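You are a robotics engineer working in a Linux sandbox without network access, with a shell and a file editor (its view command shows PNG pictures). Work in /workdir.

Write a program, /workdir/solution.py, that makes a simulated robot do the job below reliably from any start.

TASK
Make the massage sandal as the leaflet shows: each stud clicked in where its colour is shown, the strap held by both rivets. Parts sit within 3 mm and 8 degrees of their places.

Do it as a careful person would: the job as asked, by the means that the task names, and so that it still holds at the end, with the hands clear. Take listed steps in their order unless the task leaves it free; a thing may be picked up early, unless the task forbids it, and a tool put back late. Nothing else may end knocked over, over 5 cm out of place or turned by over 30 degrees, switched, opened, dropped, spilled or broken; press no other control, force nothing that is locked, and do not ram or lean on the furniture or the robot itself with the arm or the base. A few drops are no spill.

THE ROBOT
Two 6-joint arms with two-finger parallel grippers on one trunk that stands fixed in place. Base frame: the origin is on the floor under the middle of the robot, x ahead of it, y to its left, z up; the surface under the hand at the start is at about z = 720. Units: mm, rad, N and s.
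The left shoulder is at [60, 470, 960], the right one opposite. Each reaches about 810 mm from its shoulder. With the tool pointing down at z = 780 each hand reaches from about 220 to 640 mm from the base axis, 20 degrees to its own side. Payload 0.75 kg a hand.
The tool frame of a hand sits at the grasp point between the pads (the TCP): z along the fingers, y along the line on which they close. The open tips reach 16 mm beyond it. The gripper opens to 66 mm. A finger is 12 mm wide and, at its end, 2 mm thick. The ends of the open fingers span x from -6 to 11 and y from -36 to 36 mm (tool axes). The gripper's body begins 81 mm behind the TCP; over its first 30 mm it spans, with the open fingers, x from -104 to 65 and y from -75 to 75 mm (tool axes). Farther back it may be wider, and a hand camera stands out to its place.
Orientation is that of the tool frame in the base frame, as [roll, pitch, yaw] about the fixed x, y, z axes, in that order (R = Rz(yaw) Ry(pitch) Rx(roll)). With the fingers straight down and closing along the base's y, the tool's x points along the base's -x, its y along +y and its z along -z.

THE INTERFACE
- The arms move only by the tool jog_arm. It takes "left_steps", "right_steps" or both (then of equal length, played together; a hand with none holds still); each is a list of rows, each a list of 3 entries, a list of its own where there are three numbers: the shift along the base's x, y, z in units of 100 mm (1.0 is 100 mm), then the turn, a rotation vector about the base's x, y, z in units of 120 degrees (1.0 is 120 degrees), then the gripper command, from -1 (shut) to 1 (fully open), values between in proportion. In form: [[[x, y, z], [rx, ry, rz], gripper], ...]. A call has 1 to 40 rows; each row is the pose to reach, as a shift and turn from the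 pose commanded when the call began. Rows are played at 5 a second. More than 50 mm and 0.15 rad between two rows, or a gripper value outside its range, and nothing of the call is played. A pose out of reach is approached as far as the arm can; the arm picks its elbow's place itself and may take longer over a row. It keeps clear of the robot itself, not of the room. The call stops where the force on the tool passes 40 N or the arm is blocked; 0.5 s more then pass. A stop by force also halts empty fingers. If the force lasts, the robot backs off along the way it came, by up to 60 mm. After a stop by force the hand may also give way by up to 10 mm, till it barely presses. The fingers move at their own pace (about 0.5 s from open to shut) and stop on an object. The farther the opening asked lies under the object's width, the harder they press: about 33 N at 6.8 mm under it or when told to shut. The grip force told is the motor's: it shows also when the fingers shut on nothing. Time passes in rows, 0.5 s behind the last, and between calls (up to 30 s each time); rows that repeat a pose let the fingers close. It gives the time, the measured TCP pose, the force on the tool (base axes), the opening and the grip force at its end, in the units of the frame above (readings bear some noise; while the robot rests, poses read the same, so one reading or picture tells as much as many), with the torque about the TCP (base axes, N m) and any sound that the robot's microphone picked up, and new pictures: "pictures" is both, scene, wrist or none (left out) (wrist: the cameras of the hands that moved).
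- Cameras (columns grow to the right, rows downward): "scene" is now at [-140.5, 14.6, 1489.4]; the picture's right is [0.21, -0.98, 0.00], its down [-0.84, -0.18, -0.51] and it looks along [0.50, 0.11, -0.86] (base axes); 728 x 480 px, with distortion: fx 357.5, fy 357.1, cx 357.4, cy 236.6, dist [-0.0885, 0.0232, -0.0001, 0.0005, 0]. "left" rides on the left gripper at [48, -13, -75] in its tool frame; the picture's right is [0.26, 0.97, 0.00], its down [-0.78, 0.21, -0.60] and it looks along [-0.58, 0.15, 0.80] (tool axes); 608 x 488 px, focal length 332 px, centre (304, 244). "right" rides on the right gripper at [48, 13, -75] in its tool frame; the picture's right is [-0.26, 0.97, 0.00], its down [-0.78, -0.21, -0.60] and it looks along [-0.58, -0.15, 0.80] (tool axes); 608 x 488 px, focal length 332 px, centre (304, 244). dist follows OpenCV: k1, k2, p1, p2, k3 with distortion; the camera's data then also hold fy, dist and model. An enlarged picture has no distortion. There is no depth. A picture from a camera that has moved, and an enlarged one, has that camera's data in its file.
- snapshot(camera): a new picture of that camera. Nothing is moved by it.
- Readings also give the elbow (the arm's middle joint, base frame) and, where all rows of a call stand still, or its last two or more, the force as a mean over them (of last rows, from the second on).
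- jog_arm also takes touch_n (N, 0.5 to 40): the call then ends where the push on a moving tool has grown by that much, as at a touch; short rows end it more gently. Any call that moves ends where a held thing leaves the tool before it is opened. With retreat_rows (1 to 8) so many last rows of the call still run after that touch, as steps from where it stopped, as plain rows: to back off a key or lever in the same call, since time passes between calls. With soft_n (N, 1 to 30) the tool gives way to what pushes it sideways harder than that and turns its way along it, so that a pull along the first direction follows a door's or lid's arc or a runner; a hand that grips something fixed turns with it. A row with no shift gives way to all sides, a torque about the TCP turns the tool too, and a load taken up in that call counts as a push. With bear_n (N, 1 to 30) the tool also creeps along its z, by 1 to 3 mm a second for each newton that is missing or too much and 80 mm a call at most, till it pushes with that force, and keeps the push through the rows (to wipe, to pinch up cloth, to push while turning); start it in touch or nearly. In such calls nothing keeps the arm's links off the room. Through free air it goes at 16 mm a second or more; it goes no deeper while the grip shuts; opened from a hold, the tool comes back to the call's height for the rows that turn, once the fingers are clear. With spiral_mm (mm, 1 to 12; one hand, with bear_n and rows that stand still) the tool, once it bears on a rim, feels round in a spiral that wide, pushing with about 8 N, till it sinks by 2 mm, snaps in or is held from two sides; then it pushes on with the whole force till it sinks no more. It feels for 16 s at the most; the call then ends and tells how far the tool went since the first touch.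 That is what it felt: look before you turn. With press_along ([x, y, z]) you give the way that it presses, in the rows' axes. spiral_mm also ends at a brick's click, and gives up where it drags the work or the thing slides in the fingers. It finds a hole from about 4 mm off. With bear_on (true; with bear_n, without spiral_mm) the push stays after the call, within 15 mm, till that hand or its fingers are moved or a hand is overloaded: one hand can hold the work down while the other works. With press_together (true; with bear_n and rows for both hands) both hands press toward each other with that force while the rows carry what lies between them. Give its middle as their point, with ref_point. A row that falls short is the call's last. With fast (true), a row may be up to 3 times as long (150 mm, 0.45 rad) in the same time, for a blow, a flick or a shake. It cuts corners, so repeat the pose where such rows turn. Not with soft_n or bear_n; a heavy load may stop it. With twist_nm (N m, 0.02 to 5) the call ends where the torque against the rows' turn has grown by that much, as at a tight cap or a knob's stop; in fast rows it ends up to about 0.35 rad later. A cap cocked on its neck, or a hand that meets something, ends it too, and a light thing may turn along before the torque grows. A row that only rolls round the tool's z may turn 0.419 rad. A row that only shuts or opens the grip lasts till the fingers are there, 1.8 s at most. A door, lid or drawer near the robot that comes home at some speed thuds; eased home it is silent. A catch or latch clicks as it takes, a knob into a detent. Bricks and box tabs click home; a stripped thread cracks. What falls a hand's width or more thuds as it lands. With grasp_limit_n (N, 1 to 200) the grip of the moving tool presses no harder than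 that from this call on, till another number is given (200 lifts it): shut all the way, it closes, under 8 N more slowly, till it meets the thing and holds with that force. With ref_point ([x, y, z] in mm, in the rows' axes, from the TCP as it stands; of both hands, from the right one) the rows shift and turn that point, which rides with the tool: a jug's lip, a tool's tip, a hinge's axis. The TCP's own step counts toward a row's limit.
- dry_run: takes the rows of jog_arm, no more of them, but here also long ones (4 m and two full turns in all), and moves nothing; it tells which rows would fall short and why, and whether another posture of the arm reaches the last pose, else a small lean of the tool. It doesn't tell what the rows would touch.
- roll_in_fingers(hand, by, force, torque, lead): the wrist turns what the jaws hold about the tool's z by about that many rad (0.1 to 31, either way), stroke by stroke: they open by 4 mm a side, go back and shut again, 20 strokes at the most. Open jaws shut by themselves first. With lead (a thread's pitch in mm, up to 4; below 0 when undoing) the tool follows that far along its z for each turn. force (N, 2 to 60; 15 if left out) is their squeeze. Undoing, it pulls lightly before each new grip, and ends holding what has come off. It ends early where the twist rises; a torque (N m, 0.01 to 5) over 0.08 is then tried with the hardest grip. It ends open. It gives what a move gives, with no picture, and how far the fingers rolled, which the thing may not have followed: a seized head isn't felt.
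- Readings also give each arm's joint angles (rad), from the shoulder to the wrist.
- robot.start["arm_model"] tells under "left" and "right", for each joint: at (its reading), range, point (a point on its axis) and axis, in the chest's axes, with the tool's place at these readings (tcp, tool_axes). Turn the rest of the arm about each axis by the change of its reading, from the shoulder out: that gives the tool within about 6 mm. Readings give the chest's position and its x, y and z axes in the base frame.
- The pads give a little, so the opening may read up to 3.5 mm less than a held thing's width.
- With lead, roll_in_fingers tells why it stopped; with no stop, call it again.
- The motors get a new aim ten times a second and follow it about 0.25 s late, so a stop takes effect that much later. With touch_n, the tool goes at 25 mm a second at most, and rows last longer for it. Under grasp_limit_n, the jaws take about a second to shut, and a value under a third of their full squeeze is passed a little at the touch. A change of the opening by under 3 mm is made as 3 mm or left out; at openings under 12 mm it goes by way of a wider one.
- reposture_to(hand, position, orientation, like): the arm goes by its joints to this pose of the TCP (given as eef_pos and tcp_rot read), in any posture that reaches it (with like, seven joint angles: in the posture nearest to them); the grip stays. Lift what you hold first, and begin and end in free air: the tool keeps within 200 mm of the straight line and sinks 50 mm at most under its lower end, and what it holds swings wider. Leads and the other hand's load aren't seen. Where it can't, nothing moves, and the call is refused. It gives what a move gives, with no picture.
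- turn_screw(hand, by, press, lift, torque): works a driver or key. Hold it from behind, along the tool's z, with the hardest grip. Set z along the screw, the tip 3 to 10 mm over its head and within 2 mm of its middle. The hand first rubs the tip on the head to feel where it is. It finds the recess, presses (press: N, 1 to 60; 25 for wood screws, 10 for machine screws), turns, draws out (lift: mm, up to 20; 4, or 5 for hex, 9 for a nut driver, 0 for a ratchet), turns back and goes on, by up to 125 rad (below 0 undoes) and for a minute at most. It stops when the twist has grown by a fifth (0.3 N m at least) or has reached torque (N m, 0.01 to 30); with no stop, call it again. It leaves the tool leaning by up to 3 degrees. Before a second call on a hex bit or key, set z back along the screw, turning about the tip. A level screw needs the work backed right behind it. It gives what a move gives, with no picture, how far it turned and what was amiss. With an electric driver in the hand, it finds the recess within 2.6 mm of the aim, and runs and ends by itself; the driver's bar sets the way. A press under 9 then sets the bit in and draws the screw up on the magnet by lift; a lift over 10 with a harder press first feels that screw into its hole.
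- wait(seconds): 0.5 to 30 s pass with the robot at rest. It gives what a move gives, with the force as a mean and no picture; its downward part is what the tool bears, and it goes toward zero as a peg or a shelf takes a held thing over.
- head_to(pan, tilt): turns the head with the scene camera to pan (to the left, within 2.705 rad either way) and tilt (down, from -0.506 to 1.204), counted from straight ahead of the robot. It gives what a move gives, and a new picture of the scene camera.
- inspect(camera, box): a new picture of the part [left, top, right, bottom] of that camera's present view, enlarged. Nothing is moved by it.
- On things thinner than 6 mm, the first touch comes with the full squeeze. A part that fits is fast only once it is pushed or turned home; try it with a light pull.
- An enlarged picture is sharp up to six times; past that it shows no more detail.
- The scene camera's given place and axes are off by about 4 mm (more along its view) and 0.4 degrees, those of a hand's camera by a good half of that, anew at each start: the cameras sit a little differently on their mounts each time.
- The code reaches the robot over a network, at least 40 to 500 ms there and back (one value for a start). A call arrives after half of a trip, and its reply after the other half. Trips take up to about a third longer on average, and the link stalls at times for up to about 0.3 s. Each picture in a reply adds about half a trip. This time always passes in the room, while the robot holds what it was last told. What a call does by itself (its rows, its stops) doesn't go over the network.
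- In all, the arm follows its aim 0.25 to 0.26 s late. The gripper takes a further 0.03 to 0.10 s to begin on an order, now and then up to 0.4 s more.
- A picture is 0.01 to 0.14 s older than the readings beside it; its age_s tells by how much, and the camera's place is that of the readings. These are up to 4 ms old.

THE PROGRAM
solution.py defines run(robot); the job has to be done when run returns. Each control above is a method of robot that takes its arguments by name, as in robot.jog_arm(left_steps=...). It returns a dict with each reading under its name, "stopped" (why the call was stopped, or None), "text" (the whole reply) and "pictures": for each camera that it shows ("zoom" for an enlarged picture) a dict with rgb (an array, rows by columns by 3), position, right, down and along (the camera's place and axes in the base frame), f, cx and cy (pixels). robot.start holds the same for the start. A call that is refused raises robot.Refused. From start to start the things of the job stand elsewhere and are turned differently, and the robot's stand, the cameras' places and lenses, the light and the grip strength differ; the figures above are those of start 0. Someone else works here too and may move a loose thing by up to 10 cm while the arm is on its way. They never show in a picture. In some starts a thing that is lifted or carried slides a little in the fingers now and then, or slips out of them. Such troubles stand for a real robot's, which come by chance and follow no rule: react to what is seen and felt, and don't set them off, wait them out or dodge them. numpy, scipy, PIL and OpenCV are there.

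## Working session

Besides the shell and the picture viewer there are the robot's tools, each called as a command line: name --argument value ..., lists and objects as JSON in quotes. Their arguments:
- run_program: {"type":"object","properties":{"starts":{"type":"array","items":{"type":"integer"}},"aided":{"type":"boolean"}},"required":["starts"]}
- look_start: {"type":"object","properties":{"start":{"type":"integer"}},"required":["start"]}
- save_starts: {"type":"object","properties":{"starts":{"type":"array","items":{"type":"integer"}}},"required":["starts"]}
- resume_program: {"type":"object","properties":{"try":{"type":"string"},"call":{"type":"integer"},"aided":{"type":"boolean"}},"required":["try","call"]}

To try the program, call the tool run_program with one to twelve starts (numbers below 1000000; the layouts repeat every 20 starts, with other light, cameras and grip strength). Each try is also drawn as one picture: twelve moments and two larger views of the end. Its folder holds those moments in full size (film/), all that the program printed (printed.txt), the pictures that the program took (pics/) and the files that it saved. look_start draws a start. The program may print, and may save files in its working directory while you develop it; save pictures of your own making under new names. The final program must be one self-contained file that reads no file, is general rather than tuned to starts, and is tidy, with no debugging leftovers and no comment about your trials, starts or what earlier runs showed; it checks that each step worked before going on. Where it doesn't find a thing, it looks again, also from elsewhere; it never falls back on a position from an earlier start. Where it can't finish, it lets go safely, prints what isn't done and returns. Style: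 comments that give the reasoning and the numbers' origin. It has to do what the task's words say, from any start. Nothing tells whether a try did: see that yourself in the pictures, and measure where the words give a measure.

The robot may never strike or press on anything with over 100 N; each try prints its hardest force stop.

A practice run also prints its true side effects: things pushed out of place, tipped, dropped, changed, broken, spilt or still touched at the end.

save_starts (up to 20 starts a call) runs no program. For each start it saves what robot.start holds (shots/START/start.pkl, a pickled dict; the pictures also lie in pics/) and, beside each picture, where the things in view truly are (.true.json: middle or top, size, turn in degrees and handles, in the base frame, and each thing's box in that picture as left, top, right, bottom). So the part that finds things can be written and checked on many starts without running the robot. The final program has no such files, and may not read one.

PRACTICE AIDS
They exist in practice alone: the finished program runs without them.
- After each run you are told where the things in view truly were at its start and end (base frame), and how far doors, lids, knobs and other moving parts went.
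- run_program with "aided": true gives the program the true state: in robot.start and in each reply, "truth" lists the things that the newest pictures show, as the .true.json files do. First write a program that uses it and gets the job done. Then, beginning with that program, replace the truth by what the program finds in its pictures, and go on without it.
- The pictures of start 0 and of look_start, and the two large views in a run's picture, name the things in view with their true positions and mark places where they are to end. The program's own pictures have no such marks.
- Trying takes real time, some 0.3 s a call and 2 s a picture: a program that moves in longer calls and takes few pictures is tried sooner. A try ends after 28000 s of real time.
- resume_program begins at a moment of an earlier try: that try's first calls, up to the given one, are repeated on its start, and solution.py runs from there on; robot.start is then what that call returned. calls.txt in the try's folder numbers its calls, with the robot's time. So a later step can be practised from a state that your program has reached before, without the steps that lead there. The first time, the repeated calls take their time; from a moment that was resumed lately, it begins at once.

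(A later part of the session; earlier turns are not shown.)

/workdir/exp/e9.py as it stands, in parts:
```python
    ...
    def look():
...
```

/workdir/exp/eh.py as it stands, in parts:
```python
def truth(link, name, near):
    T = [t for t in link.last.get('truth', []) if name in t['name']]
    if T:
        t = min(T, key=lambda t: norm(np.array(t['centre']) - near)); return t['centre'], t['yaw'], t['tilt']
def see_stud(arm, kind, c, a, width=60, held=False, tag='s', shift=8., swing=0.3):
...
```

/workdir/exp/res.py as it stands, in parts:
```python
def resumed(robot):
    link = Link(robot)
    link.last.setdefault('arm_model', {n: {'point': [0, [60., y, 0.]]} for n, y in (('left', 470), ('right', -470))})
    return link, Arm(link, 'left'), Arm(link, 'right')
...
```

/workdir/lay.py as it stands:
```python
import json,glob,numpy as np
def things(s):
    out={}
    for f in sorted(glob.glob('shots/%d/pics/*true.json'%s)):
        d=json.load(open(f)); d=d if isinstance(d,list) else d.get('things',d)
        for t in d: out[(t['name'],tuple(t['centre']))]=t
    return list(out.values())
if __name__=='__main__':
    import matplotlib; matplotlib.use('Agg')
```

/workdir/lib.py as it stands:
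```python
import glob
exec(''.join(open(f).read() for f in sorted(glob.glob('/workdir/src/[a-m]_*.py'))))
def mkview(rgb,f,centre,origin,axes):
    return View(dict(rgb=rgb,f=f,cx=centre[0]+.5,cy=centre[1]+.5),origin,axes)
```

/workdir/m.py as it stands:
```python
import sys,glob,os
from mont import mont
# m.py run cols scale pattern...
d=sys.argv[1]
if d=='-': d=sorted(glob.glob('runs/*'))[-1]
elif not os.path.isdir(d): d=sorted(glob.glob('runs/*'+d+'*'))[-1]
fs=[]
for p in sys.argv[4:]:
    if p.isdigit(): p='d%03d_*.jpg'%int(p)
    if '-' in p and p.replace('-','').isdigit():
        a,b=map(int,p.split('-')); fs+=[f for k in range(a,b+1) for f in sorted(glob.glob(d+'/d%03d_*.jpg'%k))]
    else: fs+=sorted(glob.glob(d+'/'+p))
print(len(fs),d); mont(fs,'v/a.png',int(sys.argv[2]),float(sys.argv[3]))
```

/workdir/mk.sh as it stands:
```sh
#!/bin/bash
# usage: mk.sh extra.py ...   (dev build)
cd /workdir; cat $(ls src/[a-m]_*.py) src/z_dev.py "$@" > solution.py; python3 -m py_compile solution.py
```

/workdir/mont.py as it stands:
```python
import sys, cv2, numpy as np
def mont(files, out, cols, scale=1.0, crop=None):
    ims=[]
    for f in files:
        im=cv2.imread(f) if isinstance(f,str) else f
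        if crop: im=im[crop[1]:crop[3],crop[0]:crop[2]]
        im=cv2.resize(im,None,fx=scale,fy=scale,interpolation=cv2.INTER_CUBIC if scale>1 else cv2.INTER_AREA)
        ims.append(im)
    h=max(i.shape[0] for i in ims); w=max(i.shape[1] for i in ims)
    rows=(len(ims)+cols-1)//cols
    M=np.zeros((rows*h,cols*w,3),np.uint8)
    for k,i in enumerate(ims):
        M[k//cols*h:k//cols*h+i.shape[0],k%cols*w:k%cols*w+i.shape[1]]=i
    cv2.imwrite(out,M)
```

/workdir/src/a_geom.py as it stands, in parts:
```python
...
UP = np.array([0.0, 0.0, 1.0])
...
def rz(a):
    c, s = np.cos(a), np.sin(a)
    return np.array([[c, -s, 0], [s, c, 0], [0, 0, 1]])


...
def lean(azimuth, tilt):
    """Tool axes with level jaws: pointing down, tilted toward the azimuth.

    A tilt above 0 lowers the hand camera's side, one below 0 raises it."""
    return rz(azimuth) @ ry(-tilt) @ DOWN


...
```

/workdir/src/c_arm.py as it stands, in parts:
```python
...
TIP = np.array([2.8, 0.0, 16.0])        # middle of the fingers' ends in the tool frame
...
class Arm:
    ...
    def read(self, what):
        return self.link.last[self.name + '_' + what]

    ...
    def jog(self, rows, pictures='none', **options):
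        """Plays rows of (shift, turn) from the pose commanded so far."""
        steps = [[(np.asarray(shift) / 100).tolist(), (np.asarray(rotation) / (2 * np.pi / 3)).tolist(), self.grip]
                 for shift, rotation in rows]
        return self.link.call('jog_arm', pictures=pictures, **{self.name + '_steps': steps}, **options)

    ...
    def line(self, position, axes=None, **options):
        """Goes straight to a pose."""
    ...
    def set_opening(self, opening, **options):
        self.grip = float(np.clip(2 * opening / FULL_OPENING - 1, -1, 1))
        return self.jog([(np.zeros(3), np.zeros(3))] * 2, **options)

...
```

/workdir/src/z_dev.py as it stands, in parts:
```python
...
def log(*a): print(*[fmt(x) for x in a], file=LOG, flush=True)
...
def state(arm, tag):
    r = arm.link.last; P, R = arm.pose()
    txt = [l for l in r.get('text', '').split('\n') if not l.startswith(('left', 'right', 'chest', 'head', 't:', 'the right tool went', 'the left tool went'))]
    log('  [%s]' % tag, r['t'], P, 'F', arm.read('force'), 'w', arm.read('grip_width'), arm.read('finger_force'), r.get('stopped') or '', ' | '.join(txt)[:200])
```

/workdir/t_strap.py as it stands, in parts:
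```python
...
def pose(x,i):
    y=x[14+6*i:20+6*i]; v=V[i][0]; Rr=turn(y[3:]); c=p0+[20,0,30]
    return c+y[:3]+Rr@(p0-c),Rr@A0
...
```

```bash
cd /workdir; cat exp/eh.py exp/e9.py exp/res.py exp/e10.py; cat t_strap.py
```

```text
def truth(link, name, near):
    T = [t for t in link.last.get('truth', []) if name in t['name']]
    if T:
        t = min(T, key=lambda t: norm(np.array(t['centre']) - near)); return t['centre'], t['yaw'], t['tilt']
def see_stud(arm, kind, c, a, width=60, held=False, tag='s', shift=8., swing=0.3):
    sh = SHAPES[kind]
    v = arm.look_at(c, width); sc = v.scale(c)
    hid = arm.fingers(v, (-arm.side,) if held else (-1, 1))
    B = min(find_blobs(v, kind, sc, hid), key=lambda b: norm(b.middle - v.project(c)))
    mid = c - a * sh.height / 2
    c = c + v.origin + v.ray(B.middle) * v.f / sc - mid
    c, a, m = fit_stud(B, sh, c, a, shift, swing)
    dump(tag, v, [(sh, c, a)], B.rim[~B.cut], hid)
    log(tag, c, a, 'misfit', m, 'iou', B.overlap(sh, c, a))
    return c, a
def see_sole(arm, sp, sR, spread, tag):
    v = arm.look(); P, R = arm.pose(); spots = find_holes(v)
    m = match_holes(v, spots, R.T @ (sp - P), R.T @ sR, TIP, spread)
    dump(tag, v, dots=v.project(m[0] + HOLES @ m[1].T), hulls=[s[:2] + CIRCLE * s[2] for s in spots])
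    log(tag, len(spots), len(m[2]), 'sole', P + R @ m[0], np.degrees(turn_vector(R @ m[1] @ sR.T)))
    return m
def held(A, kind, c, a, tag='held', width=50):
    sh = SHAPES[kind]; v = A.look_at(c + a * 5, width); hid = A.fingers(v, (-A.side,))
    c, a, g = trace_stud(v, sh, c, a, hid, extra=lambda c, a: [c[1] / 0.7, a[1] / 0.03])
    sp = find_holes(v, 161)
    dump(tag, v, hulls=hid + [s[:2] + CIRCLE * s[2] for s in sp]); log(tag, c, a, np.array(g), 'theta', np.degrees(np.arctan2(a[0], a[2])))
    return c, a, v, sp
def pick(A, kind, c, a, t):
    sh = SHAPES[kind]
    R = lean(np.arctan2(-a[1], -a[0]), t); at = R.T @ a
    want = TIP + [TIP_HALF, 0, 0] + at * 0.3
    A.grip = 2 * (2 * sh.radius + 16) / 66 - 1
    A.follow([A.inverse(c - R @ want + UP * 110, R)]); state(A, 'above')
    A.line(c - R @ want + UP * 45, R, pictures='wrist'); state(A, 'h45')
    for hgt in (18, 5, 0, None):
        if hgt == 18: A.look()
        P, Rn = A.pose(); ct, at_ = Rn.T @ (c - P), Rn.T @ a
        if hgt == 18: ct, at_ = see_stud(A, kind, ct, at_, 60)
        v = A.look_at(ct, 45); ct, at_, g = trace_stud(v, sh, ct, at_, A.fingers(v), reaches=(3, 1.5, .8, .4, .3)); dump('t', v)
        c = P + Rn @ ct; a = Rn @ at_; log('world', c, a, np.array(g), 'diff', Rn @ (ct - want))
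        if hgt is None: break
        if hgt == 18: R = lean(np.arctan2(-a[1], -a[0]), t)
        T = c - R @ want + UP * hgt
        A.line(T, R, pace=10); state(A, 'h%d' % hgt); log('err', A.pose()[0] - T, A.lead * 1000)
    A.set_opening(0); state(A, 'shut')
    A.line(A.pose()[0] + UP * 80); state(A, 'lift')
    return held(A, kind, ct * [1, 0, 1], at_)[:2]
def put(A, kind, ct, at_, sp, sR, k, az):
    sh = SHAPES[kind]; link = A.link; true_axes = sR
    R = lean(az, np.arctan2(at_[0], at_[2])); tip = ct + at_ * sh.stem
    T = sp + sR @ HOLES[k] - R @ tip
    A.follow([A.inverse(T + UP * 100, R)]); A.line(T + UP * 40, R, pictures='wrist'); state(A, 'hover')
    spread = np.array([8, 8, 8, .06, .06, .06])
    def look():
        nonlocal ct, at_, sp, sR, spread
        p, ax, seen = see_sole(A, sp, sR, spread, 'sole'); P, Rn = A.pose()
        sp, sR = P + Rn @ p, Rn @ ax; spread = np.array([1.5, 1.5, 1.5, .02, .02, .02])
        ct, at_, v, spots = held(A, kind, ct, at_); tip = ct + at_ * sh.stem
        H = p + ax @ HOLES[k]; y = hole_images(v, H[None], HOLE_RADII[:1], ax[:, 2])[0]
        if len(spots):
            s = min(spots, key=lambda s: norm(s[:2] - y[:2])); log('   hole px', y, s)
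        true = true_axes @ ax.T
        log('   tip off', true @ (tip - H), 'axis', true @ at_, truth(link, kind, sp + sR @ HOLES[k]), truth(link, 'sole', sp))
        return P, Rn, true, H, tip
    for hgt in (15, 5, 2, -2, -5, -8, -11):
        P, Rn, true, H, tip = look()
        fix = turn_onto(true @ at_, -UP) if hgt > 3 else np.eye(3); R = fix @ Rn
        T = P + true @ H + UP * hgt - fix @ true @ tip
        A.line(T, R, pictures='wrist', pace=5); state(A, 'h%d' % hgt); log('err', A.pose()[0] - T, A.lead * 1000)
        if hgt < 0 and A.read('force')[2] > 9: break
    look()
    for k2 in range(5):
        A.jog([(-UP * 3, np.zeros(3))] * 3, pictures='wrist'); state(A, 'push'); look()
        if 'click' in link.last['text'] or link.last['stopped']: break
    A.set_opening(2 * sh.radius + 10); state(A, 'open')
    A.line(A.pose()[0] + UP * 70, pictures='both'); state(A, 'up'); log(truth(link, kind, sp + sR @ HOLES[k]))
def run(robot):
    link = Link(robot); L, A = Arm(link, 'left'), Arm(link, 'right')
    log('calib', A.calibrate(A.look()), A.mount, L.calibrate(L.look()), L.mount)
    L.line(np.array([300., 500, 1000]))
    ct, at_ = pick(A, 'red', np.array([542., -210, 740]), unit([1, -.06, 0]), np.radians(-38))
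    put(A, 'red', ct, at_, np.array([472., 0, 754]), rz(-np.pi / 2), 7, 1.5)
def resumed(robot):
    link = Link(robot)
    link.last.setdefault('arm_model', {n: {'point': [0, [60., y, 0.]]} for n, y in (('left', 470), ('right', -470))})
    return link, Arm(link, 'left'), Arm(link, 'right')
Z = [(np.zeros(3), np.zeros(3))]
def jac(A, q):
    p, R = A.forward(q); J = []
    for d in np.eye(6) * 1e-5:
        p2, R2 = A.forward(q + d); J.append(np.r_[(p2 - p) / 1000, turn_vector(R2 @ R.T)] / 1e-5)
    return np.array(J).T
def run(robot):
    link, L, A = resumed(robot); A.mount = np.array([2.56, -1.53, -1.54]); A.grip = -1.0
    state(A, 'start'); H = np.array([498., -81, 754])
    for n, rows in ((3, 3), (3, 3), (3, 3), (3, 5)):
        A.jog(Z * rows, bear_n=n, press_along=[0, 0, -1]); state(A, 'bear%d' % n)
    A.set_opening(26, pictures='wrist'); state(A, 'open'); log(truth(link, 'red', H), truth(link, 'sole', H))
    A.lead = A.band * [0, 1, 0, 0, 0, 0]
    A.line(A.pose()[0] + UP * 6); state(A, 'up')
    A.line(np.array([494.0, -87.3, 777.0]), pictures='wrist'); state(A, 'down'); log(truth(link, 'red', H), truth(link, 'sole', H))
    A.set_opening(0, pictures='wrist'); state(A, 'shut')
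    A.look(); held(A, 'red', np.array([10.2, -.4, 16.8]), unit([.79, 0, .61]))
    q0 = A.inverse(*A.pose()); J = jac(A, q0); aim = q0.copy(); kp = np.array([100, 65, 227, 20, 60, 20.])
    for n in (5, 10, 15, 20, 25, 30, 0):
        new = q0 + J.T @ [0, 0, -n, 0, 0, 0] / kp
        p0, a0 = A.forward(aim); rows = []
        m = 3 if n else 12
        for k in range(1, m + 1):
            p1, a1 = A.forward(aim + (new - aim) * k / m); rows.append((p1 - p0, turn_vector(a1 @ a0.T)))
        aim = new; A.jog(rows + rows[-1:] * 2, pictures='wrist'); state(A, 'press%d' % n); log(truth(link, 'red', H), truth(link, 'sole', H))
        log('    e', (aim - A.inverse(*A.pose())) * 1000, 'tau', -J.T @ np.r_[A.read('force'), A.read('torque')])
        if link.last['stopped']: break
    log(link.last.keys())
    A.line(A.pose()[0] + UP * 3, pictures='wrist'); state(A, 'pull'); log(truth(link, 'red', H), truth(link, 'sole', H))
    A.set_opening(30); state(A, 'open')
    A.line(A.pose()[0] + UP * 20, pictures='both'); state(A, 'up'); log(truth(link, 'red', H))
from lib import *
import pickle
D=pickle.load(open('runs/017_start1/shots.pkl','rb'))
def stitches(v,sc):
    g=v.rgb.min(2); k=2*int(1.6*sc)+1
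    base=cv2.morphologyEx(g,cv2.MORPH_OPEN,np.ones((k,k),np.uint8)); top=cv2.GaussianBlur(g-base,(0,0),.6)
    n,lab,st,ce=cv2.connectedComponentsWithStats(((top>50)&(base<90)&(v.rgb[...,0]<1.25*v.rgb[...,2]+20)).astype(np.uint8))
    return np.array([(*ce[k],st[k,4]) for k in range(1,n) if 3<st[k,4]<8*sc*sc])
lug={0:[((215,22),1),((189,303),-1)],1:[((187,18),1),((141,371),-1)],2:[((163,13),1),((536,110),-1)],3:[((89,186),1)],4:[((461,81),-1)],5:[((130,57),1),((460,149),-1)]}
lug[0]=[((215,22),1),((189,303),-1)]
A0=rz(np.radians(-18)); p0=np.array([339,54,739.])-A0@[24.5,0,0]
V=[]
for (P,R),rgb,f,ce,o,ax in D:
    v=mkview(rgb,f,ce,P+R@o,R@ax); V.append((v,stitches(v,v.scale(p0+UP*40))))
T=np.linspace(0.02,np.pi-.02,120)
def curve(x,t=T):
    u,a,h,z0,p,q,lean_=x
    z=z0+(h-z0)*np.abs(np.sin(t))**q
    return np.c_[u+lean_*(z-30)/30,a*np.sign(np.cos(t))*np.abs(np.cos(t))**p,z]
def dist(px,c):
    a,b=c[:-1],c[1:]; d=b-a; s=np.clip(((px[:,None]-a)*d).sum(2)/(d*d).sum(1),0,1)
    e=px[:,None]-a-s[...,None]*d; k=norm(e).argmin(1); i=np.arange(len(px))
    return norm(e[i,k])*np.sign(e[i,k,0]*d[k,1]-e[i,k,1]*d[k,0]), T[k]+s[i,k]*(T[1]-T[0])
s0=np.array([14,42,56,4,.85,.85,0, 57,42,48,4,.85,.85,0])
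def pose(x,i):
    y=x[14+6*i:20+6*i]; v=V[i][0]; Rr=turn(y[3:]); c=p0+[20,0,30]
    return c+y[:3]+Rr@(p0-c),Rr@A0
def res(x,noise,full=False):
    s=s0+x[:14]; r=[];out=[]
    for i,(v,S) in enumerate(V):
        p,A=pose(x,i); (d1,t1),(d2,t2)=[dist(S[:,:2],v.project(p+curve(s[k:k+7])@A.T)) for k in(0,7)]
        w=np.abs(d1)<np.abs(d2); d=np.where(w,d1,d2); r.append(d/noise); out.append((w,np.where(w,t1,t2),d))
        for px,sg in lug[i]: r.append((v.project(p+A@[-6,39*sg,4.2])-px)/noise*2)
    return out if full else np.concatenate(r)
x=np.zeros(14+6*len(V)); sp=np.r_[np.tile([4,3,4,1,.15,.15,2],2),np.tile([8,8,8,.05,.05,.05],len(V))]
for noise in (12,5,2,1,.6): x,r=solve(lambda x:res(x,noise),x,sp,15); print(noise,np.median(np.abs(r))*noise,np.round(s0+x[:14],2).tolist())
ims=[]
for i,((v,S),(w,t,d)) in enumerate(zip(V,res(x,1,True))):
    print(np.round(x[14+6*i:17+6*i],1),np.round(np.degrees(x[17+6*i:20+6*i]),1))
    if i in(1,4): 
        for side in(True,False): print('   ',np.round(np.degrees(np.sort(t[(w==side)&(np.abs(d)<2)])),1).tolist())
    im=v.rgb[...,::-1].astype(np.uint8).copy(); p,A=pose(x,i); s=s0+x[:14]
    for k in(0,7): cv2.polylines(im,[np.int32(v.project(p+curve(s[k:k+7])@A.T)*16)],False,(0,255,0),1,cv2.LINE_AA,4)
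    for sg in(1,-1):
        cv2.polylines(im,[np.int32(v.project(p+(np.c_[CIRCLE*3.3,np.zeros(72)]+[-6,39*sg,4.2])@A.T)*16)],True,(0,255,255),1,cv2.LINE_AA,4)
        cv2.polylines(im,[np.int32(v.project(p+np.array([[-14,32.5*sg,4.2],[61,32.5*sg,4.2],[61,45.5*sg,4.2],[-14,45.5*sg,4.2]])@A.T)*16)],True,(255,0,255),1,cv2.LINE_AA,4)
    for q in S: cv2.circle(im,(int(q[0]),int(q[1])),2,(0,0,255),-1)
    ims.append(im)
cv2.imwrite('v/a.png',np.vstack([np.hstack(ims[:3]),np.hstack(ims[3:])]))
```

View /workdir/v/lay.png

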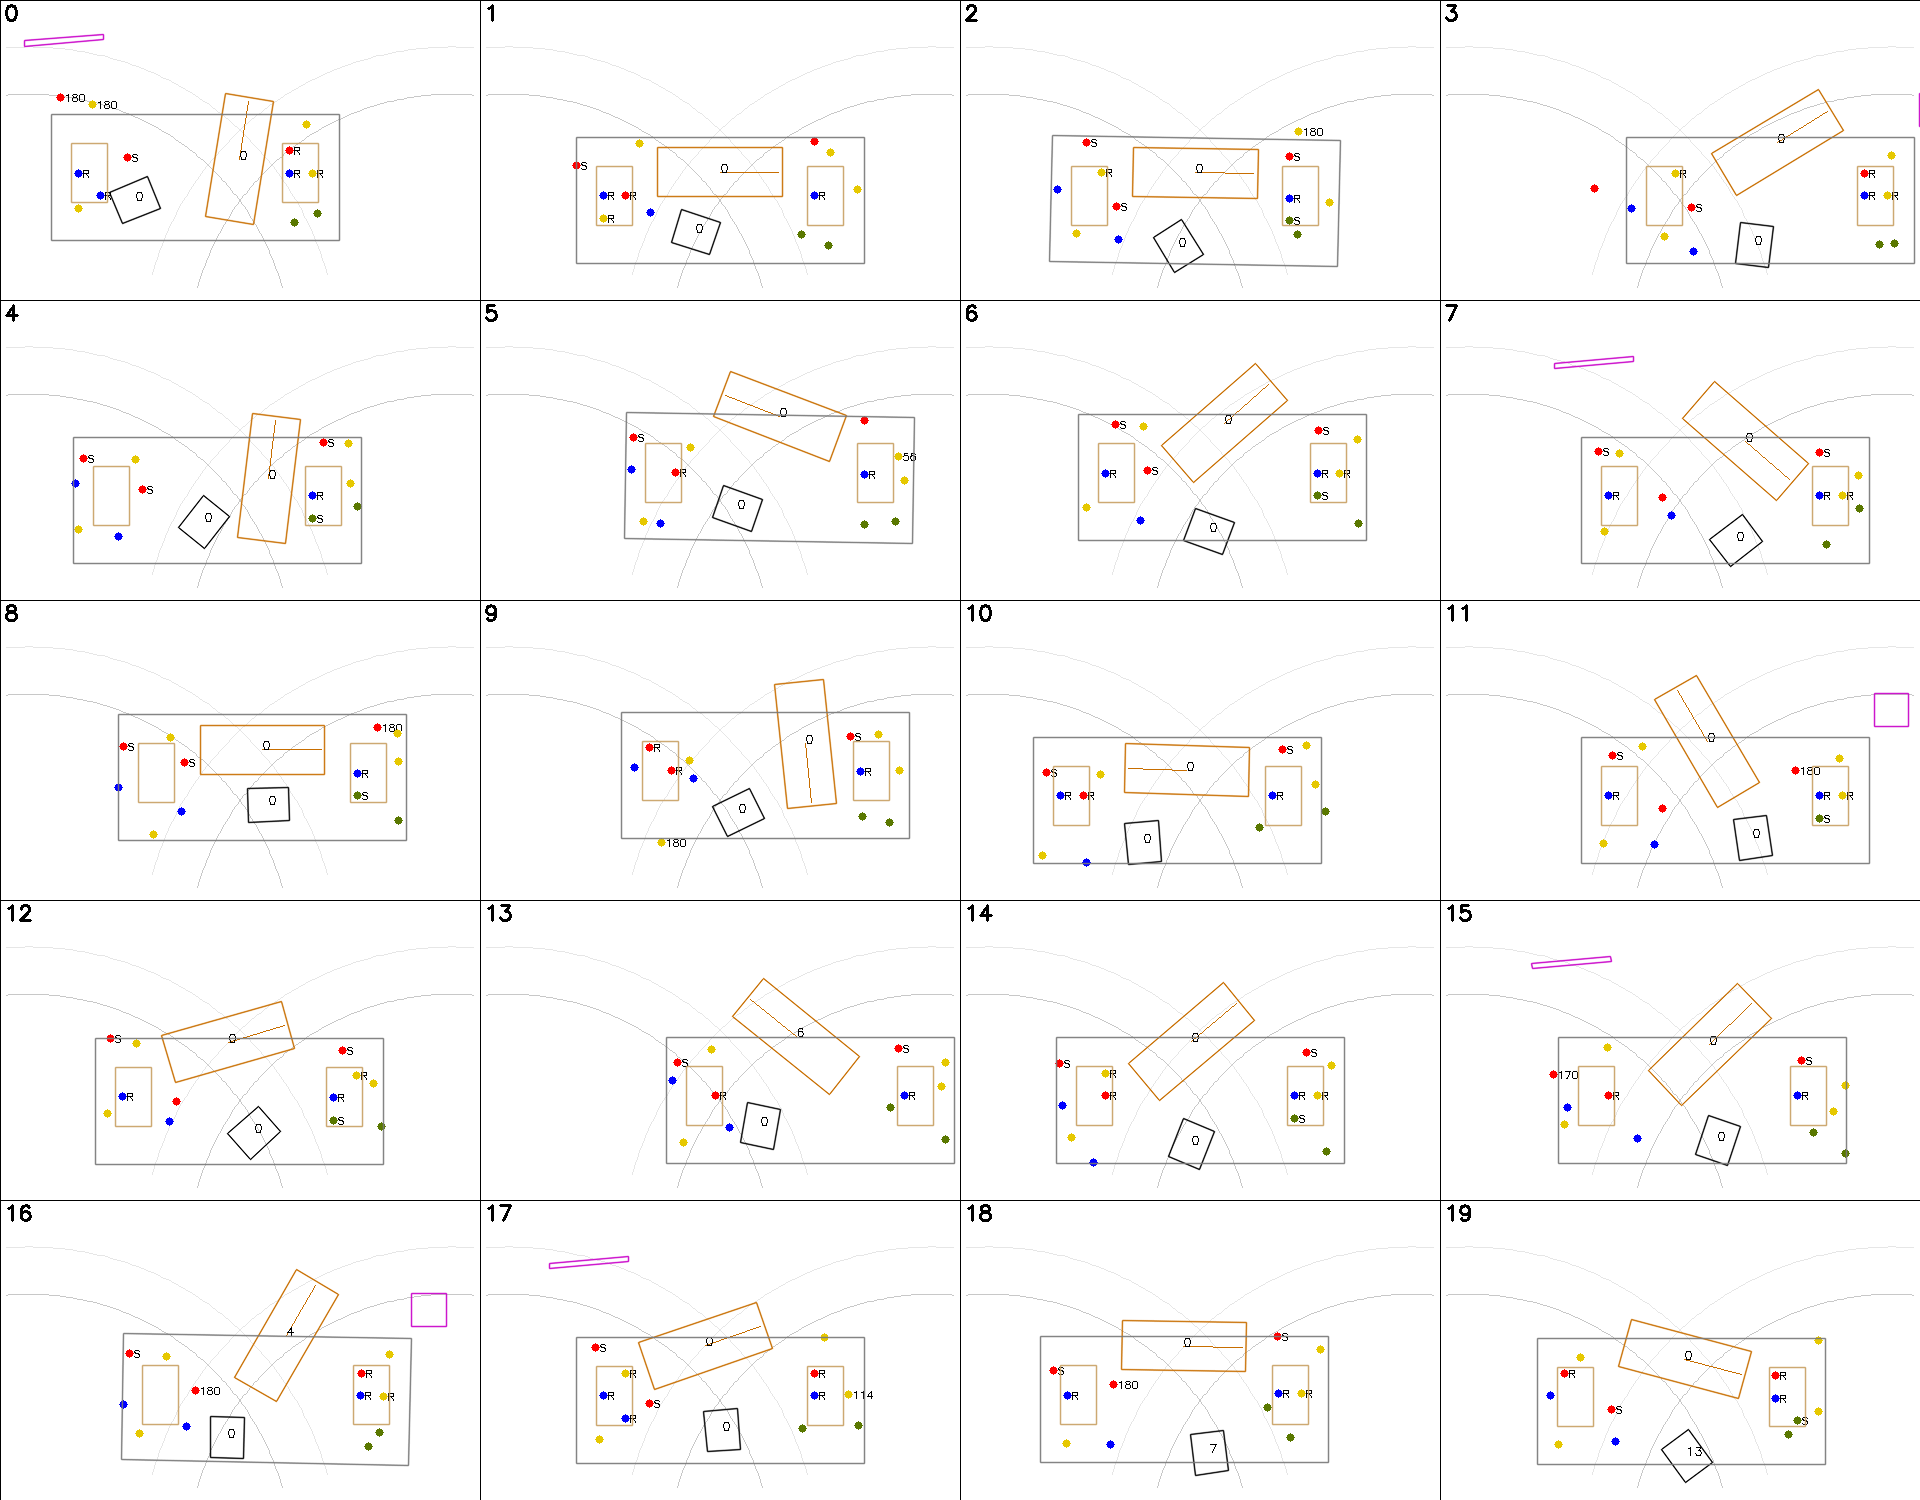

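```bash
cd /workdir; ls runs runs/003_start20 runs/003_start20/pics; python3 -c "
from lay import *
for t in things(1): print(t)
"; cat runs/003_start20/pics/00[1-6]*.json | head -c 3000
```

```text
runs:
002_start1
003_start20
003_start22
003_start23
003_start24
003_start25
003_start26
003_start27
003_start28
003_start29
003_start30
004_start1
005_start1
006_start1
007_start1
008_start1
009_start1
010_start1
011_start1
011_start22
012_start1
013_start1
014_start1
015_start1
016_start1
017_start1

runs/003_start20:
calls.txt
film
film.png
pics
printed.txt
solution.py
truth.json

runs/003_start20/pics:
000_left.json
000_left.png
000_right.json
000_right.png
000_scene.json
000_scene.png
002_scene.json
002_scene.png
003_zoom.json
003_zoom.png
004_zoom.json
004_zoom.png
005_zoom.json
005_zoom.png
006_zoom.json
006_zoom.png
{'name': 'wooden sandal sole', 'centre': [472.0, 0.0, 742.0], 'size': [276.0, 108.0, 24.0], 'yaw': -90.0, 'tilt': 0, 'foot_top_z': [730.0, 754.0], 'box': [263, 169, 375, 212]}
{'name': 'black sandal strap', 'centre': [339.0, 54.0, 763.0], 'size': [75.0, 91.0, 66.0], 'yaw': -18.0, 'tilt': 0, 'foot_top_z': [730.0, 796.0], 'box': [278, 214, 324, 257]}
{'name': 'large red massage stud', 'centre': [420.0, 210.0, 747.0], 'size': [20.0, 20.0, 22.0], 'yaw': -90.0, 'tilt': 0, 'foot_top_z': [736.0, 758.0], 'box': [228, 212, 237, 221]}
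{'name': 'medium yellow massage stud', 'centre': [370.0, 260.0, 746.0], 'size': [16.0, 16.0, 21.0], 'yaw': -90.0, 'tilt': 0, 'foot_top_z': [736.0, 757.0], 'box': [206, 233, 214, 240]}
{'name': 'small blue massage stud', 'centre': [420.0, -210.0, 746.0], 'size': [13.0, 13.0, 20.0], 'yaw': -90.0, 'tilt': 0, 'foot_top_z': [736.0, 756.0], 'box': [405, 194, 411, 200]}
{'name': 'large red massage stud', 'centre': [540.0, -210.0, 740.0], 'size': [20.0, 20.0, 22.0], 'yaw': 88.0, 'tilt': 90, 'foot_top_z': [726.0, 754.0], 'box': [395, 159, 403, 168]}
{'name': 'medium yellow massage stud', 'centre': [537.0, 178.0, 738.0], 'size': [16.0, 16.0, 21.0], 'yaw': -80.0, 'tilt': 90, 'foot_top_z': [728.0, 748.0], 'box': [244, 176, 251, 184]}
{'name': 'small blue massage stud', 'centre': [384.0, 155.0, 736.0], 'size': [13.0, 13.0, 20.0], 'yaw': 49.0, 'tilt': 90, 'foot_top_z': [728.0, 744.0], 'box': [253, 226, 261, 234]}
{'name': 'medium yellow massage stud', 'centre': [517.0, -245.0, 738.0], 'size': [16.0, 16.0, 21.0], 'yaw': -35.0, 'tilt': 90, 'foot_top_z': [728.0, 748.0], 'box': [410, 166, 418, 173]}
{'name': 'large red massage stud', 'centre': [488.0, 319.0, 741.0], 'size': [20.0, 20.0, 22.0], 'yaw': 81.0, 'tilt': 0, 'foot_top_z': [730.0, 752.0], 'box': [186, 196, 194, 204]}
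{'name': 'medium yellow massage stud', 'centre': [434.0, -305.0, 738.0], 'size': [16.0, 16.0, 21.0], 'yaw': 5.0, 'tilt': 90, 'foot_top_z': [728.0, 748.0], 'box': [439, 189, 448, 195]}
{'name': 'small blue massage stud', 'centre': [420.0, 260.0, 746.0], 'size': [13.0, 13.0, 20.0], 'yaw': -90.0, 'tilt': 0, 'foot_top_z': [736.0, 756.0], 'box': [208, 215, 215, 222]}
{'name': 'brass rivet', 'centre': [335.0, -180.0, 736.0], 'size': [12.0, 12.0, 22.0], 'yaw': 5.0, 'tilt': 90, 'foot_top_z': [728.0, 744.0], 'box': [398, 228, 407, 233]}
{'name': 'brass rivet', 'centre': [310.0, -242.0, 736.0], 'size': [12.0, 12.0, 22.0], 'yaw': 19.0, 'tilt': 90, 'foot_top_z': [728.0, 744.0], 'box': [426, 234, 436, 241]}
{'name': 'grey work board', 'centre': [410.0, 0.0, 732.0], 'size': [640.0, 280.0, 25.0], 'yaw': -90.0, 'tilt': 0, 'foot_top_z': [720.0, 745.0], 'box': [184, 161, 466, 284]}
{"position": [-126.1, 13.6, 1506.3], "right": [0.1663, -0.9861, 0.0], "down": [-0.708, -0.1194, -0.696], "along": [0.6863, 0.1158, -0.718], "f": 361.1, "cx": 357.4, "cy": 236.6, "fy": 360.7, "dist": [-0.0885, 0.0232, -0.0001, 0.0005, 0], "model": "radial", "age_s": 0.109}{"position": [-126.1, 13.6, 1506.3], "right": [0.1662, -0.9861, 0.0], "down": [-0.708, -0.1193, -0.6961], "along": [0.6864, 0.1157, -0.718], "f": 1293.5, "cx": 107.7, "cy": 484.6, "age_s": 0.095}{"position": [-126.1, 13.6, 1506.3], "right": [0.1662, -0.9861, 0.0], "down": [-0.708, -0.1193, -0.6961], "along": [0.6864, 0.1157, -0.718], "f": 1127.3, "cx": 623.8, "cy": 167.3, "age_s": 0.123}{"position": [-126.1, 13.6, 1506.3], "right": [0.1662, -0.9861, 0.0], "down": [-0.708, -0.1193, -0.6961], "along": [0.6864, 0.1157, -0.718], "f": 1140.5, "cx": 346.0, "cy": 132.0, "age_s": 0.099}{"position": [-126.1, 13.6, 1506.3], "right": [0.1662, -0.9861, 0.0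], "down": [-0.708, -0.1193, -0.6961], "along": [0.6864, 0.1157, -0.718], "f": 1120.8, "cx": 49.9, "cy": 90.4, "age_s": 0.094}
```

```bash
cd /workdir; python3 m.py runs/003_start20 2 1.0 pics/002_scene.png pics/004_zoom.png pics/005_zoom.png pics/006_zoom.png; cat runs/003_start20/solution.py | tail -30; head -c 600 runs/003_start20/truth.json; cat runs/003_start20/calls.txt
```

```text
4 runs/003_start20
import numpy as np, cv2, json
def run(robot):
    s=robot.start
    rows={}
    for hand,p in (('left',[300,560,1020]),('right',[300,-600,1020])):
        cur=np.array(s[hand+'_eef_pos']); d=np.array(p)-cur
        n=14
        rows[hand+'_steps']=[[list(d*(i+1)/n/100),[0,0,0],1] for i in range(n)]
    robot.jog_arm(**rows,pictures='none')
    T={t['name']:t['centre'] for t in s['truth']}
    by=T['grey work board'][1]; bx=T['grey work board'][0]
    r=robot.head_to(pan=float(np.arctan2(by,600)),tilt=0.8)
    json.dump(r['truth'],open('truth.json','w'))
    p=r['pictures']['scene']
    def box(P,w,h):
        v=np.array(P)-p['position']; z=v@p['along']
        u=p['cx']+p['f']*(v@p['right'])/z; vv=p['cy']+p['f']*(v@p['down'])/z
        return [int(u-w/2),int(vv-h/2),int(u+w/2),int(vv+h/2)]
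    r=robot.inspect(camera='scene',box=box([bx+400,by-150,820],170,130)); print(r['pictures']['zoom']['rgb'].shape,r['text'])
    for dy in (250,0,-250):
        r=robot.inspect(camera='scene',box=box([bx+30,by+dy,730],150,150)); print(r['pictures']['zoom']['rgb'].shape,r['text'])
[{"name": "wooden sandal sole", "centre": [501.0, 1.0, 742.0], "size": [276.0, 108.0, 24.0], "yaw": -9.0, "tilt": 0, "foot_top_z": [730.0, 754.0]}, {"name": "black sandal strap", "centre": [410.0, 233.0, 763.0], "size": [75.0, 91.0, 66.0], "yaw": -158.0, "tilt": 0, "foot_top_z": [730.0, 796.0]}, {"name": "large red massage stud", "centre": [504.0, 251.0, 741.0], "size": [20.0, 20.0, 22.0], "yaw": -87.0, "tilt": 0, "foot_top_z": [730.0, 752.0]}, {"name": "medium yellow massage stud", "centre": [391.0, 359.0, 738.0], "size": [16.0, 16.0, 21.0], "yaw": -119.0, "tilt": 90, "foot_top_z": [730.0, 741 3.5 s jog_arm
2 4.8 s head_to
3 5.1 s inspect
4 5.5 s inspect
5 5.8 s inspect
6 6.1 s inspect
```

View /workdir/v/a.png

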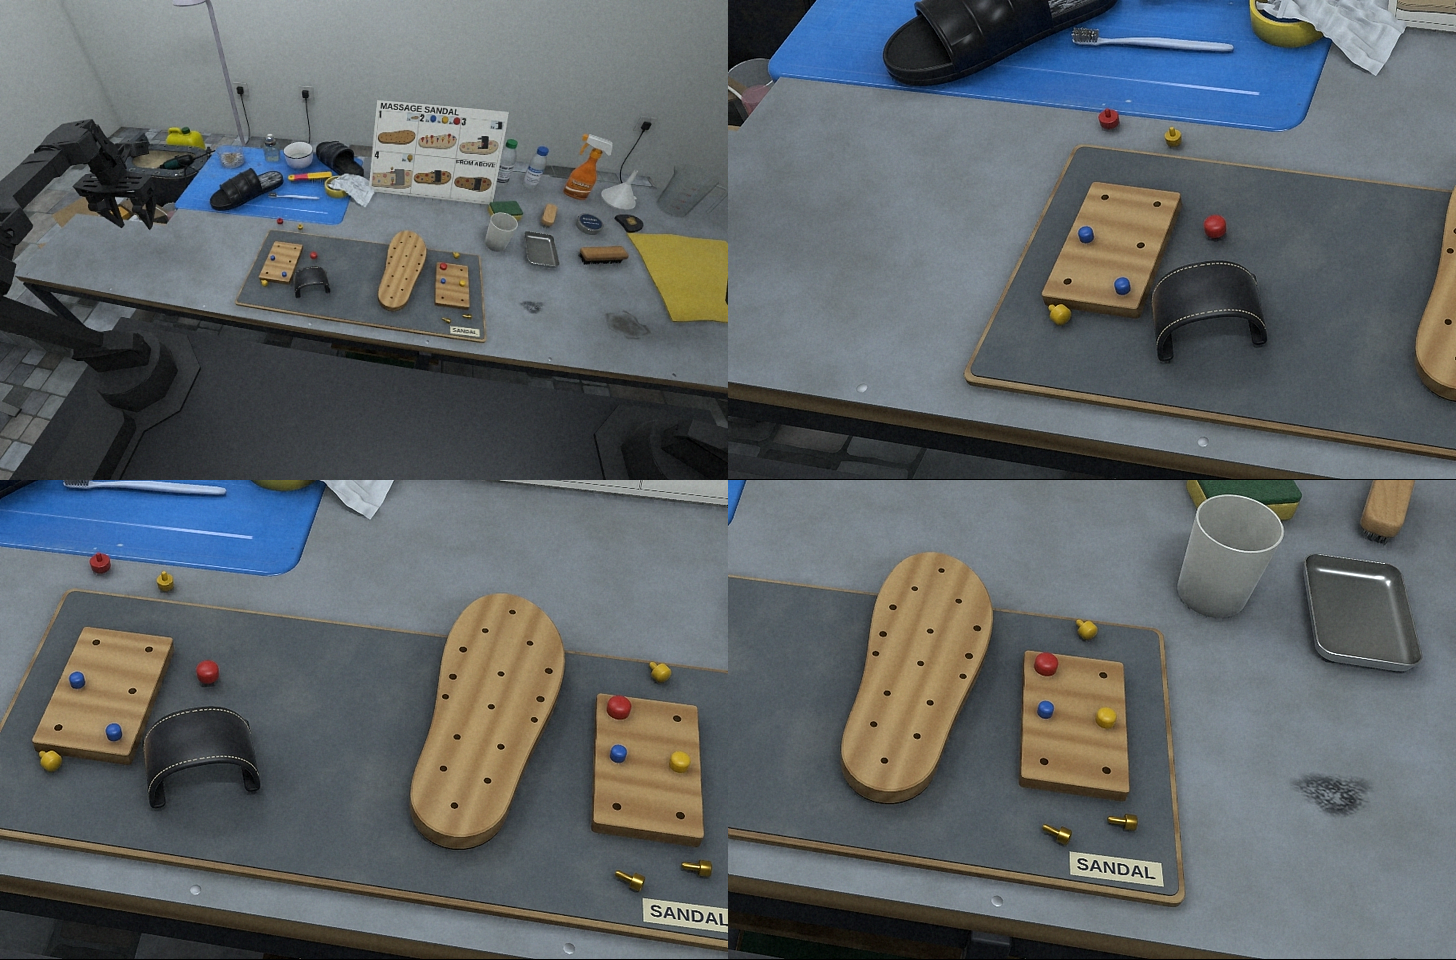

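```bash
cd /workdir; for r in 013 014 015 016; do echo $r; wc -l runs/${r}_start1/calls.txt; grep -n "snap" runs/${r}_start1/log.txt | cut -c1-250; done; tail -22 runs/016_start1/calls.txt | tr '\n' ';'; cut -c1-200 runs/016_start1/log.txt | tail -32
```

```text
013
41 runs/013_start1/calls.txt
014
24 runs/014_start1/calls.txt
015
32 runs/015_start1/calls.txt
016
36 runs/016_start1/calls.txt
16:  [press10] 48.0 [494.2, -87.8, 777.5] F [6.3, 6.9, 18.3] w 18.1 33.4  heard: snap
15 25.9 s jog_arm;16 27.3 s jog_arm;17 27.8 s inspect;18 30.0 s jog_arm;19 30.5 s inspect;20 32.3 s jog_arm;21 33.9 s jog_arm;22 35.2 s jog_arm;23 36.6 s jog_arm;24 38.4 s jog_arm;25 39.6 s jog_arm;26 40.9 s jog_arm;27 42.1 s jog_arm;28 43.6 s jog_arm;29 44.1 s inspect;30 46.1 s jog_arm;31 48.0 s jog_arm;32 50.0 s jog_arm;33 51.6 s jog_arm;34 52.9 s jog_arm;35 54.9 s jog_arm;36 56.1 s jog_arm;  [start] 32.3 [492.8, -87.9, 785.2] F [-2.7, -1.6, 1.7] w 18.1 33.2  
  [bear3] 33.9 [494.3, -87.1, 781.0] F [-3.0, -0.9, 4.1] w 18.1 33.1  
  [bear3] 35.2 [494.5, -86.9, 780.6] F [-3.4, -1.0, 5.8] w 18.1 32.8  
  [bear3] 36.6 [494.5, -86.9, 780.6] F [-2.9, -0.8, 4.8] w 18.1 32.6  
  [bear3] 38.4 [493.8, -87.2, 775.1] F [-0.6, -0.3, 2.4] w 18.1 32.5  
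  [open] 39.6 [493.8, -87.2, 774.0] F [-3.8, -2.2, 4.1] w 26.0 0.1  
([495.0, -84.0, 757.0], 37.0, 0) ([471.0, -1.0, 742.0], -91.0, 0)
  [up] 40.9 [492.3, -88.6, 774.0] F [0.9, 1.2, -3.6] w 26.0 0.1  
  [down] 42.1 [494.9, -87.2, 777.4] F [0.3, -0.4, -3.0] w 26.0 0.0  
([495.0, -84.0, 757.0], 37.0, 0) ([471.0, -1.0, 742.0], -91.0, 0)
  [shut] 43.6 [495.3, -87.0, 778.2] F [-2.4, -0.2, 0.5] w 18.1 32.7  
held [9.72, -0.46, 16.73] [0.56, -0.05, 0.83] [0.3, 0.19] theta 33.8
  [press5] 46.1 [494.9, -87.5, 777.9] F [3.2, 2.1, 8.3] w 18.1 32.8  
([495.0, -84.0, 757.0], 37.0, 0) ([472.0, -1.0, 742.0], -90.0, 0)
    e [0.35, 43.89, 5.63, -20.6, -6.94, 7.58] tau [0.36, 5.39, 3.73, -1.28, -0.24, -0.04]
  [press10] 48.0 [494.2, -87.8, 777.5] F [6.3, 6.9, 18.3] w 18.1 33.4  heard: snap
([495.0, -84.0, 756.0], 37.0, 0) ([472.0, -1.0, 742.0], -90.0, 0)
    e [-1.05, 90.22, 5.22, -49.61, -7.2, 17.77] tau [-0.58, 12.16, 8.55, -2.79, -0.77, 0.16]
  [press15] 50.0 [494.0, -89.2, 775.0] F [9.5, 8.1, 24.9] w 18.2 32.8  
([495.0, -85.0, 756.0], 38.0, 0) ([472.0, -2.0, 742.0], -91.0, 0)
    e [-0.56, 131.65, 10.37, -67.31, -8.92, 22.9] tau [0.13, 16.42, 11.55, -3.79, -0.83, 0.09]
  [press20] 51.6 [493.6, -89.6, 774.1] F [0.8, 0.2, 1.0] w 18.1 33.4 stopped in row 4 (right hand): the force on the tool passed its limit at 45 N (the readings are from after the stop); the commanded
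([495.0, -85.0, 756.0], 38.0, 0) ([472.0, -2.0, 742.0], -91.0, 0)
    e [0.13, 173.73, 14.37, -97.08, -15.86, 17.31] tau [0.24, 0.6, 0.45, -0.11, 0.11, -0.05]
dict_keys(['stopped', 'text', 't', 'left_eef_pos', 'left_tcp_rot', 'left_force', 'left_torque', 'left_grip_width', 'left_finger_force', 'left_joint angles', 'left_elbow', 'right_eef_pos', 'right_tcp_r
  [pull] 52.9 [493.0, -90.0, 774.0] F [6.7, 5.6, -0.2] w 18.1 33.0  stops so far: 1, the hardest at 45 N
([494.0, -85.0, 756.0], 38.0, 0) ([471.0, -2.0, 742.0], -91.0, 0)
  [open] 54.9 [493.0, -89.9, 774.1] F [0.4, 0.4, -0.6] w 30.0 0.1  stops so far: 1, the hardest at 45 N
  [up] 56.1 [490.3, -92.7, 781.3] F [4.1, 2.9, -3.3] w 30.0 0.0  stops so far: 1, the hardest at 45 N
([494.0, -85.0, 756.0], 38.0, 0)
```

```bash
cd /workdir; cat > exp/e12.py <<'E'
def run(robot):
    link, L, A = resumed(robot); A.mount = np.array([2.56, -1.53, -1.54]); A.grip = -1.0
    H = np.array([495., -84, 754])
    def rep(tag):
        state(A, tag); P, R = A.pose(); log('   yaw', np.degrees(np.arctan2(R[0,1], -R[1,1])), truth(link, 'red', P), truth(link, 'sole', H))
    A.jog([(UP * 30, np.zeros(3))] * 3, pictures='scene'); rep('relieve')
    for k in range(3):
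        if A.read('force')[2] > 4: A.jog([(UP * A.read('force')[2] / 1.5, np.zeros(3))] * 2, pictures='scene'); rep('relieve')
    A.set_opening(40); A.lead = A.band * [0, -1, 0, 0, 0, 0]
    A.line(A.pose()[0] + UP * 40); R = lean(0.7, np.radians(10))
    A.line(H + UP * 50, R, pictures='wrist'); A.look()
    c, a = H + UP * 2, -UP
    want = TIP + [0, 0, 3]
    for hgt in (15, 0):
        P, Rn = A.pose(); ct, at_ = Rn.T @ (c - P), Rn.T @ a
        ct, at_ = see_stud(A, 'red', ct, at_, 60); c = P + Rn @ ct
        A.line(c - R @ want + UP * hgt, R, pace=10); rep('h')
    A.set_opening(0, pictures='scene'); rep('shut')
    for shift, ang in (((0, 0, 0), 0.5), ((0, 0, 0), -0.5), ((-40, 0, 0), 0), ((0, -40, 0), 0), ((-30, 20, 0), -0.5), ((0, 0, 0), 0.5)):
        P, Rn = A.pose(); c = P + Rn @ want; R = rz(ang) @ Rn
        A.line(c + shift - R @ want, R, pace=10, pictures='scene'); rep('move %s %s' % (shift, ang))
    A.set_opening(40); A.line(A.pose()[0] + UP * 60, pictures='scene'); rep('up')
E
./mk.sh exp/eh.py exp/res.py exp/e12.py
```

```text
(no output)
```

resume_program --try "016_start1" --call 31 --aided true

```text
start 1: the program ran to its end; ended at 79 s after 17 calls; force stops 0; side effects: none; picture: runs/018_start1/film.png
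truly, at the start (base frame, mm): wooden sandal sole middle [472.0, 0.0, 742.0], turned -90.0 degrees; black sandal strap middle [339.0, 54.0, 763.0], turned -18.0 degrees; large red massage stud middle [420.0, 210.0, 747.0], turned -90.0 degrees; medium yellow massage stud middle [370.0, 260.0, 746.0], turned -90.0 degrees; small blue massage stud middle [420.0, -210.0, 746.0], turned -90.0 degrees; large red massage stud middle [540.0, -210.0, 740.0], turned 88.0 degrees; medium yellow massage stud middle [537.0, 178.0, 738.0], turned -80.0 degrees; small blue massage stud middle [384.0, 155.0, 736.0], turned 49.0 degrees; medium yellow massage stud middle [517.0, -245.0, 738.0], turned -35.0 degrees; large red massage stud middle [488.0, 319.0, 741.0], turned 81.0 degrees; medium yellow massage stud middle [434.0, -305.0, 738.0], turned 5.0 degrees; small blue massage stud middle [420.0, 260.0, 746.0], turned -90.0 degrees; brass rivet middle [335.0, -180.0, 736.0], turned 5.0 degrees; brass rivet middle [310.0, -242.0, 736.0], turned 19.0 degrees; grey work board middle [410.0, 0.0, 732.0], turned -90.0 degrees
truly, at the end (base frame, mm): wooden sandal sole middle [433.0, -31.0, 742.0], turned -118.0 degrees; black sandal strap middle [339.0, 54.0, 763.0], turned -18.0 degrees; large red massage stud middle [420.0, 210.0, 747.0], turned -90.0 degrees; medium yellow massage stud middle [370.0, 260.0, 746.0], turned -90.0 degrees; small blue massage stud middle [420.0, -210.0, 746.0], turned -90.0 degrees; large red massage stud middle [416.0, -116.0, 756.0], turned 38.0 degrees; medium yellow massage stud middle [537.0, 178.0, 738.0], turned -80.0 degrees; small blue massage stud middle [384.0, 155.0, 736.0], turned 49.0 degrees; medium yellow massage stud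 middle [517.0, -246.0, 738.0], turned -35.0 degrees; large red massage stud middle [488.0, 319.0, 741.0], turned 81.0 degrees; medium yellow massage stud middle [434.0, -305.0, 738.0], turned 5.0 degrees; small blue massage stud middle [420.0, 260.0, 746.0], turned -90.0 degrees; brass rivet middle [335.0, -180.0, 736.0], turned 5.0 degrees; brass rivet middle [310.0, -242.0, 736.0], turned 19.0 degrees; grey work board middle [410.0, 0.0, 732.0], turned -90.0 degrees; cream brush cup middle [610.0, -370.0, 768.0], turned -90.0 degrees
```

```bash
cd /workdir; cut -c1-170 runs/018_start1/log.txt
```

```text
  [relieve] 49.6 [484.7, -95.7, 777.0] F [8.2, 6.9, 3.0] w 18.1 33.4  
   yaw -93.13 ([485.0, -93.0, 756.0], 38.0, 0) ([462.0, -10.0, 742.0], -91.0, 0)
s [24.26, -1.06, 50.69] [0.16, 0.04, 0.99] misfit 0.05 iou 0.99
  [h] 58.0 [483.3, -96.7, 783.3] F [6.1, 5.3, -1.9] w 40.1 0.1  
   yaw -139.69 ([485.0, -93.0, 756.0], 38.0, 0) ([462.0, -10.0, 742.0], -91.0, 0)
s [1.96, -2.22, 31.15] [0.14, -0.01, 0.99] misfit 0.08 iou 0.98
  [h] 60.2 [487.8, -96.7, 776.1] F [0.7, 1.4, 0.8] w 40.1 0.1  
   yaw -140.39 ([485.0, -93.0, 756.0], 38.0, 0) ([462.0, -10.0, 742.0], -91.0, 0)
  [shut] 61.6 [487.1, -96.7, 775.6] F [0.9, 0.4, 2.7] w 18.2 33.4  
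   yaw -140.37 ([486.0, -94.0, 756.0], 39.0, 0) ([462.0, -11.0, 742.0], -90.0, 0)
  [move (0, 0, 0) 0.5] 63.8 [487.1, -96.2, 775.7] F [-7.2, -4.9, 2.5] w 18.2 33.0  
   yaw -111.79 ([486.0, -94.0, 756.0], 67.0, 1) ([462.0, -11.0, 742.0], -90.0, 0)
  [move (0, 0, 0) -0.5] 66.1 [488.3, -97.0, 775.5] F [6.2, 5.5, -0.4] w 18.2 32.7  
   yaw -139.9 ([487.0, -94.0, 756.0], 39.0, 0) ([463.0, -11.0, 742.0], -90.0, 0)
  [move (-40, 0, 0) 0] 68.5 [451.4, -99.7, 775.7] F [6.5, 3.9, -1.3] w 18.2 33.1  
   yaw -140.41 ([450.0, -96.0, 756.0], 38.0, 0) ([443.0, -10.0, 742.0], -102.0, 0)
  [move (0, -40, 0) 0] 70.8 [446.6, -134.2, 775.5] F [5.0, 5.9, -3.0] w 18.2 33.2  
   yaw -140.07 ([445.0, -131.0, 756.0], 39.0, 0) ([441.0, -45.0, 742.0], -103.0, 0)
  [move (-30, 20, 0) -0.5] 73.1 [418.7, -119.5, 776.2] F [-0.8, -1.3, -1.2] w 18.2 33.8  
   yaw -168.89 ([416.0, -116.0, 756.0], 10.0, 0) ([433.0, -31.0, 742.0], -118.0, 0)
  [move (0, 0, 0) 0.5] 75.5 [417.3, -118.5, 776.1] F [4.5, 4.3, -3.9] w 18.2 33.7  
   yaw -140.77 ([415.0, -115.0, 757.0], 38.0, 1) ([433.0, -31.0, 742.0], -118.0, 0)
  [up] 79.0 [420.8, -117.9, 835.2] F [-0.4, -0.4, -2.3] w 40.3 0.1  
   yaw -140.35 ([416.0, -116.0, 756.0], 38.0, 0) ([433.0, -31.0, 742.0], -118.0, 0)
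```

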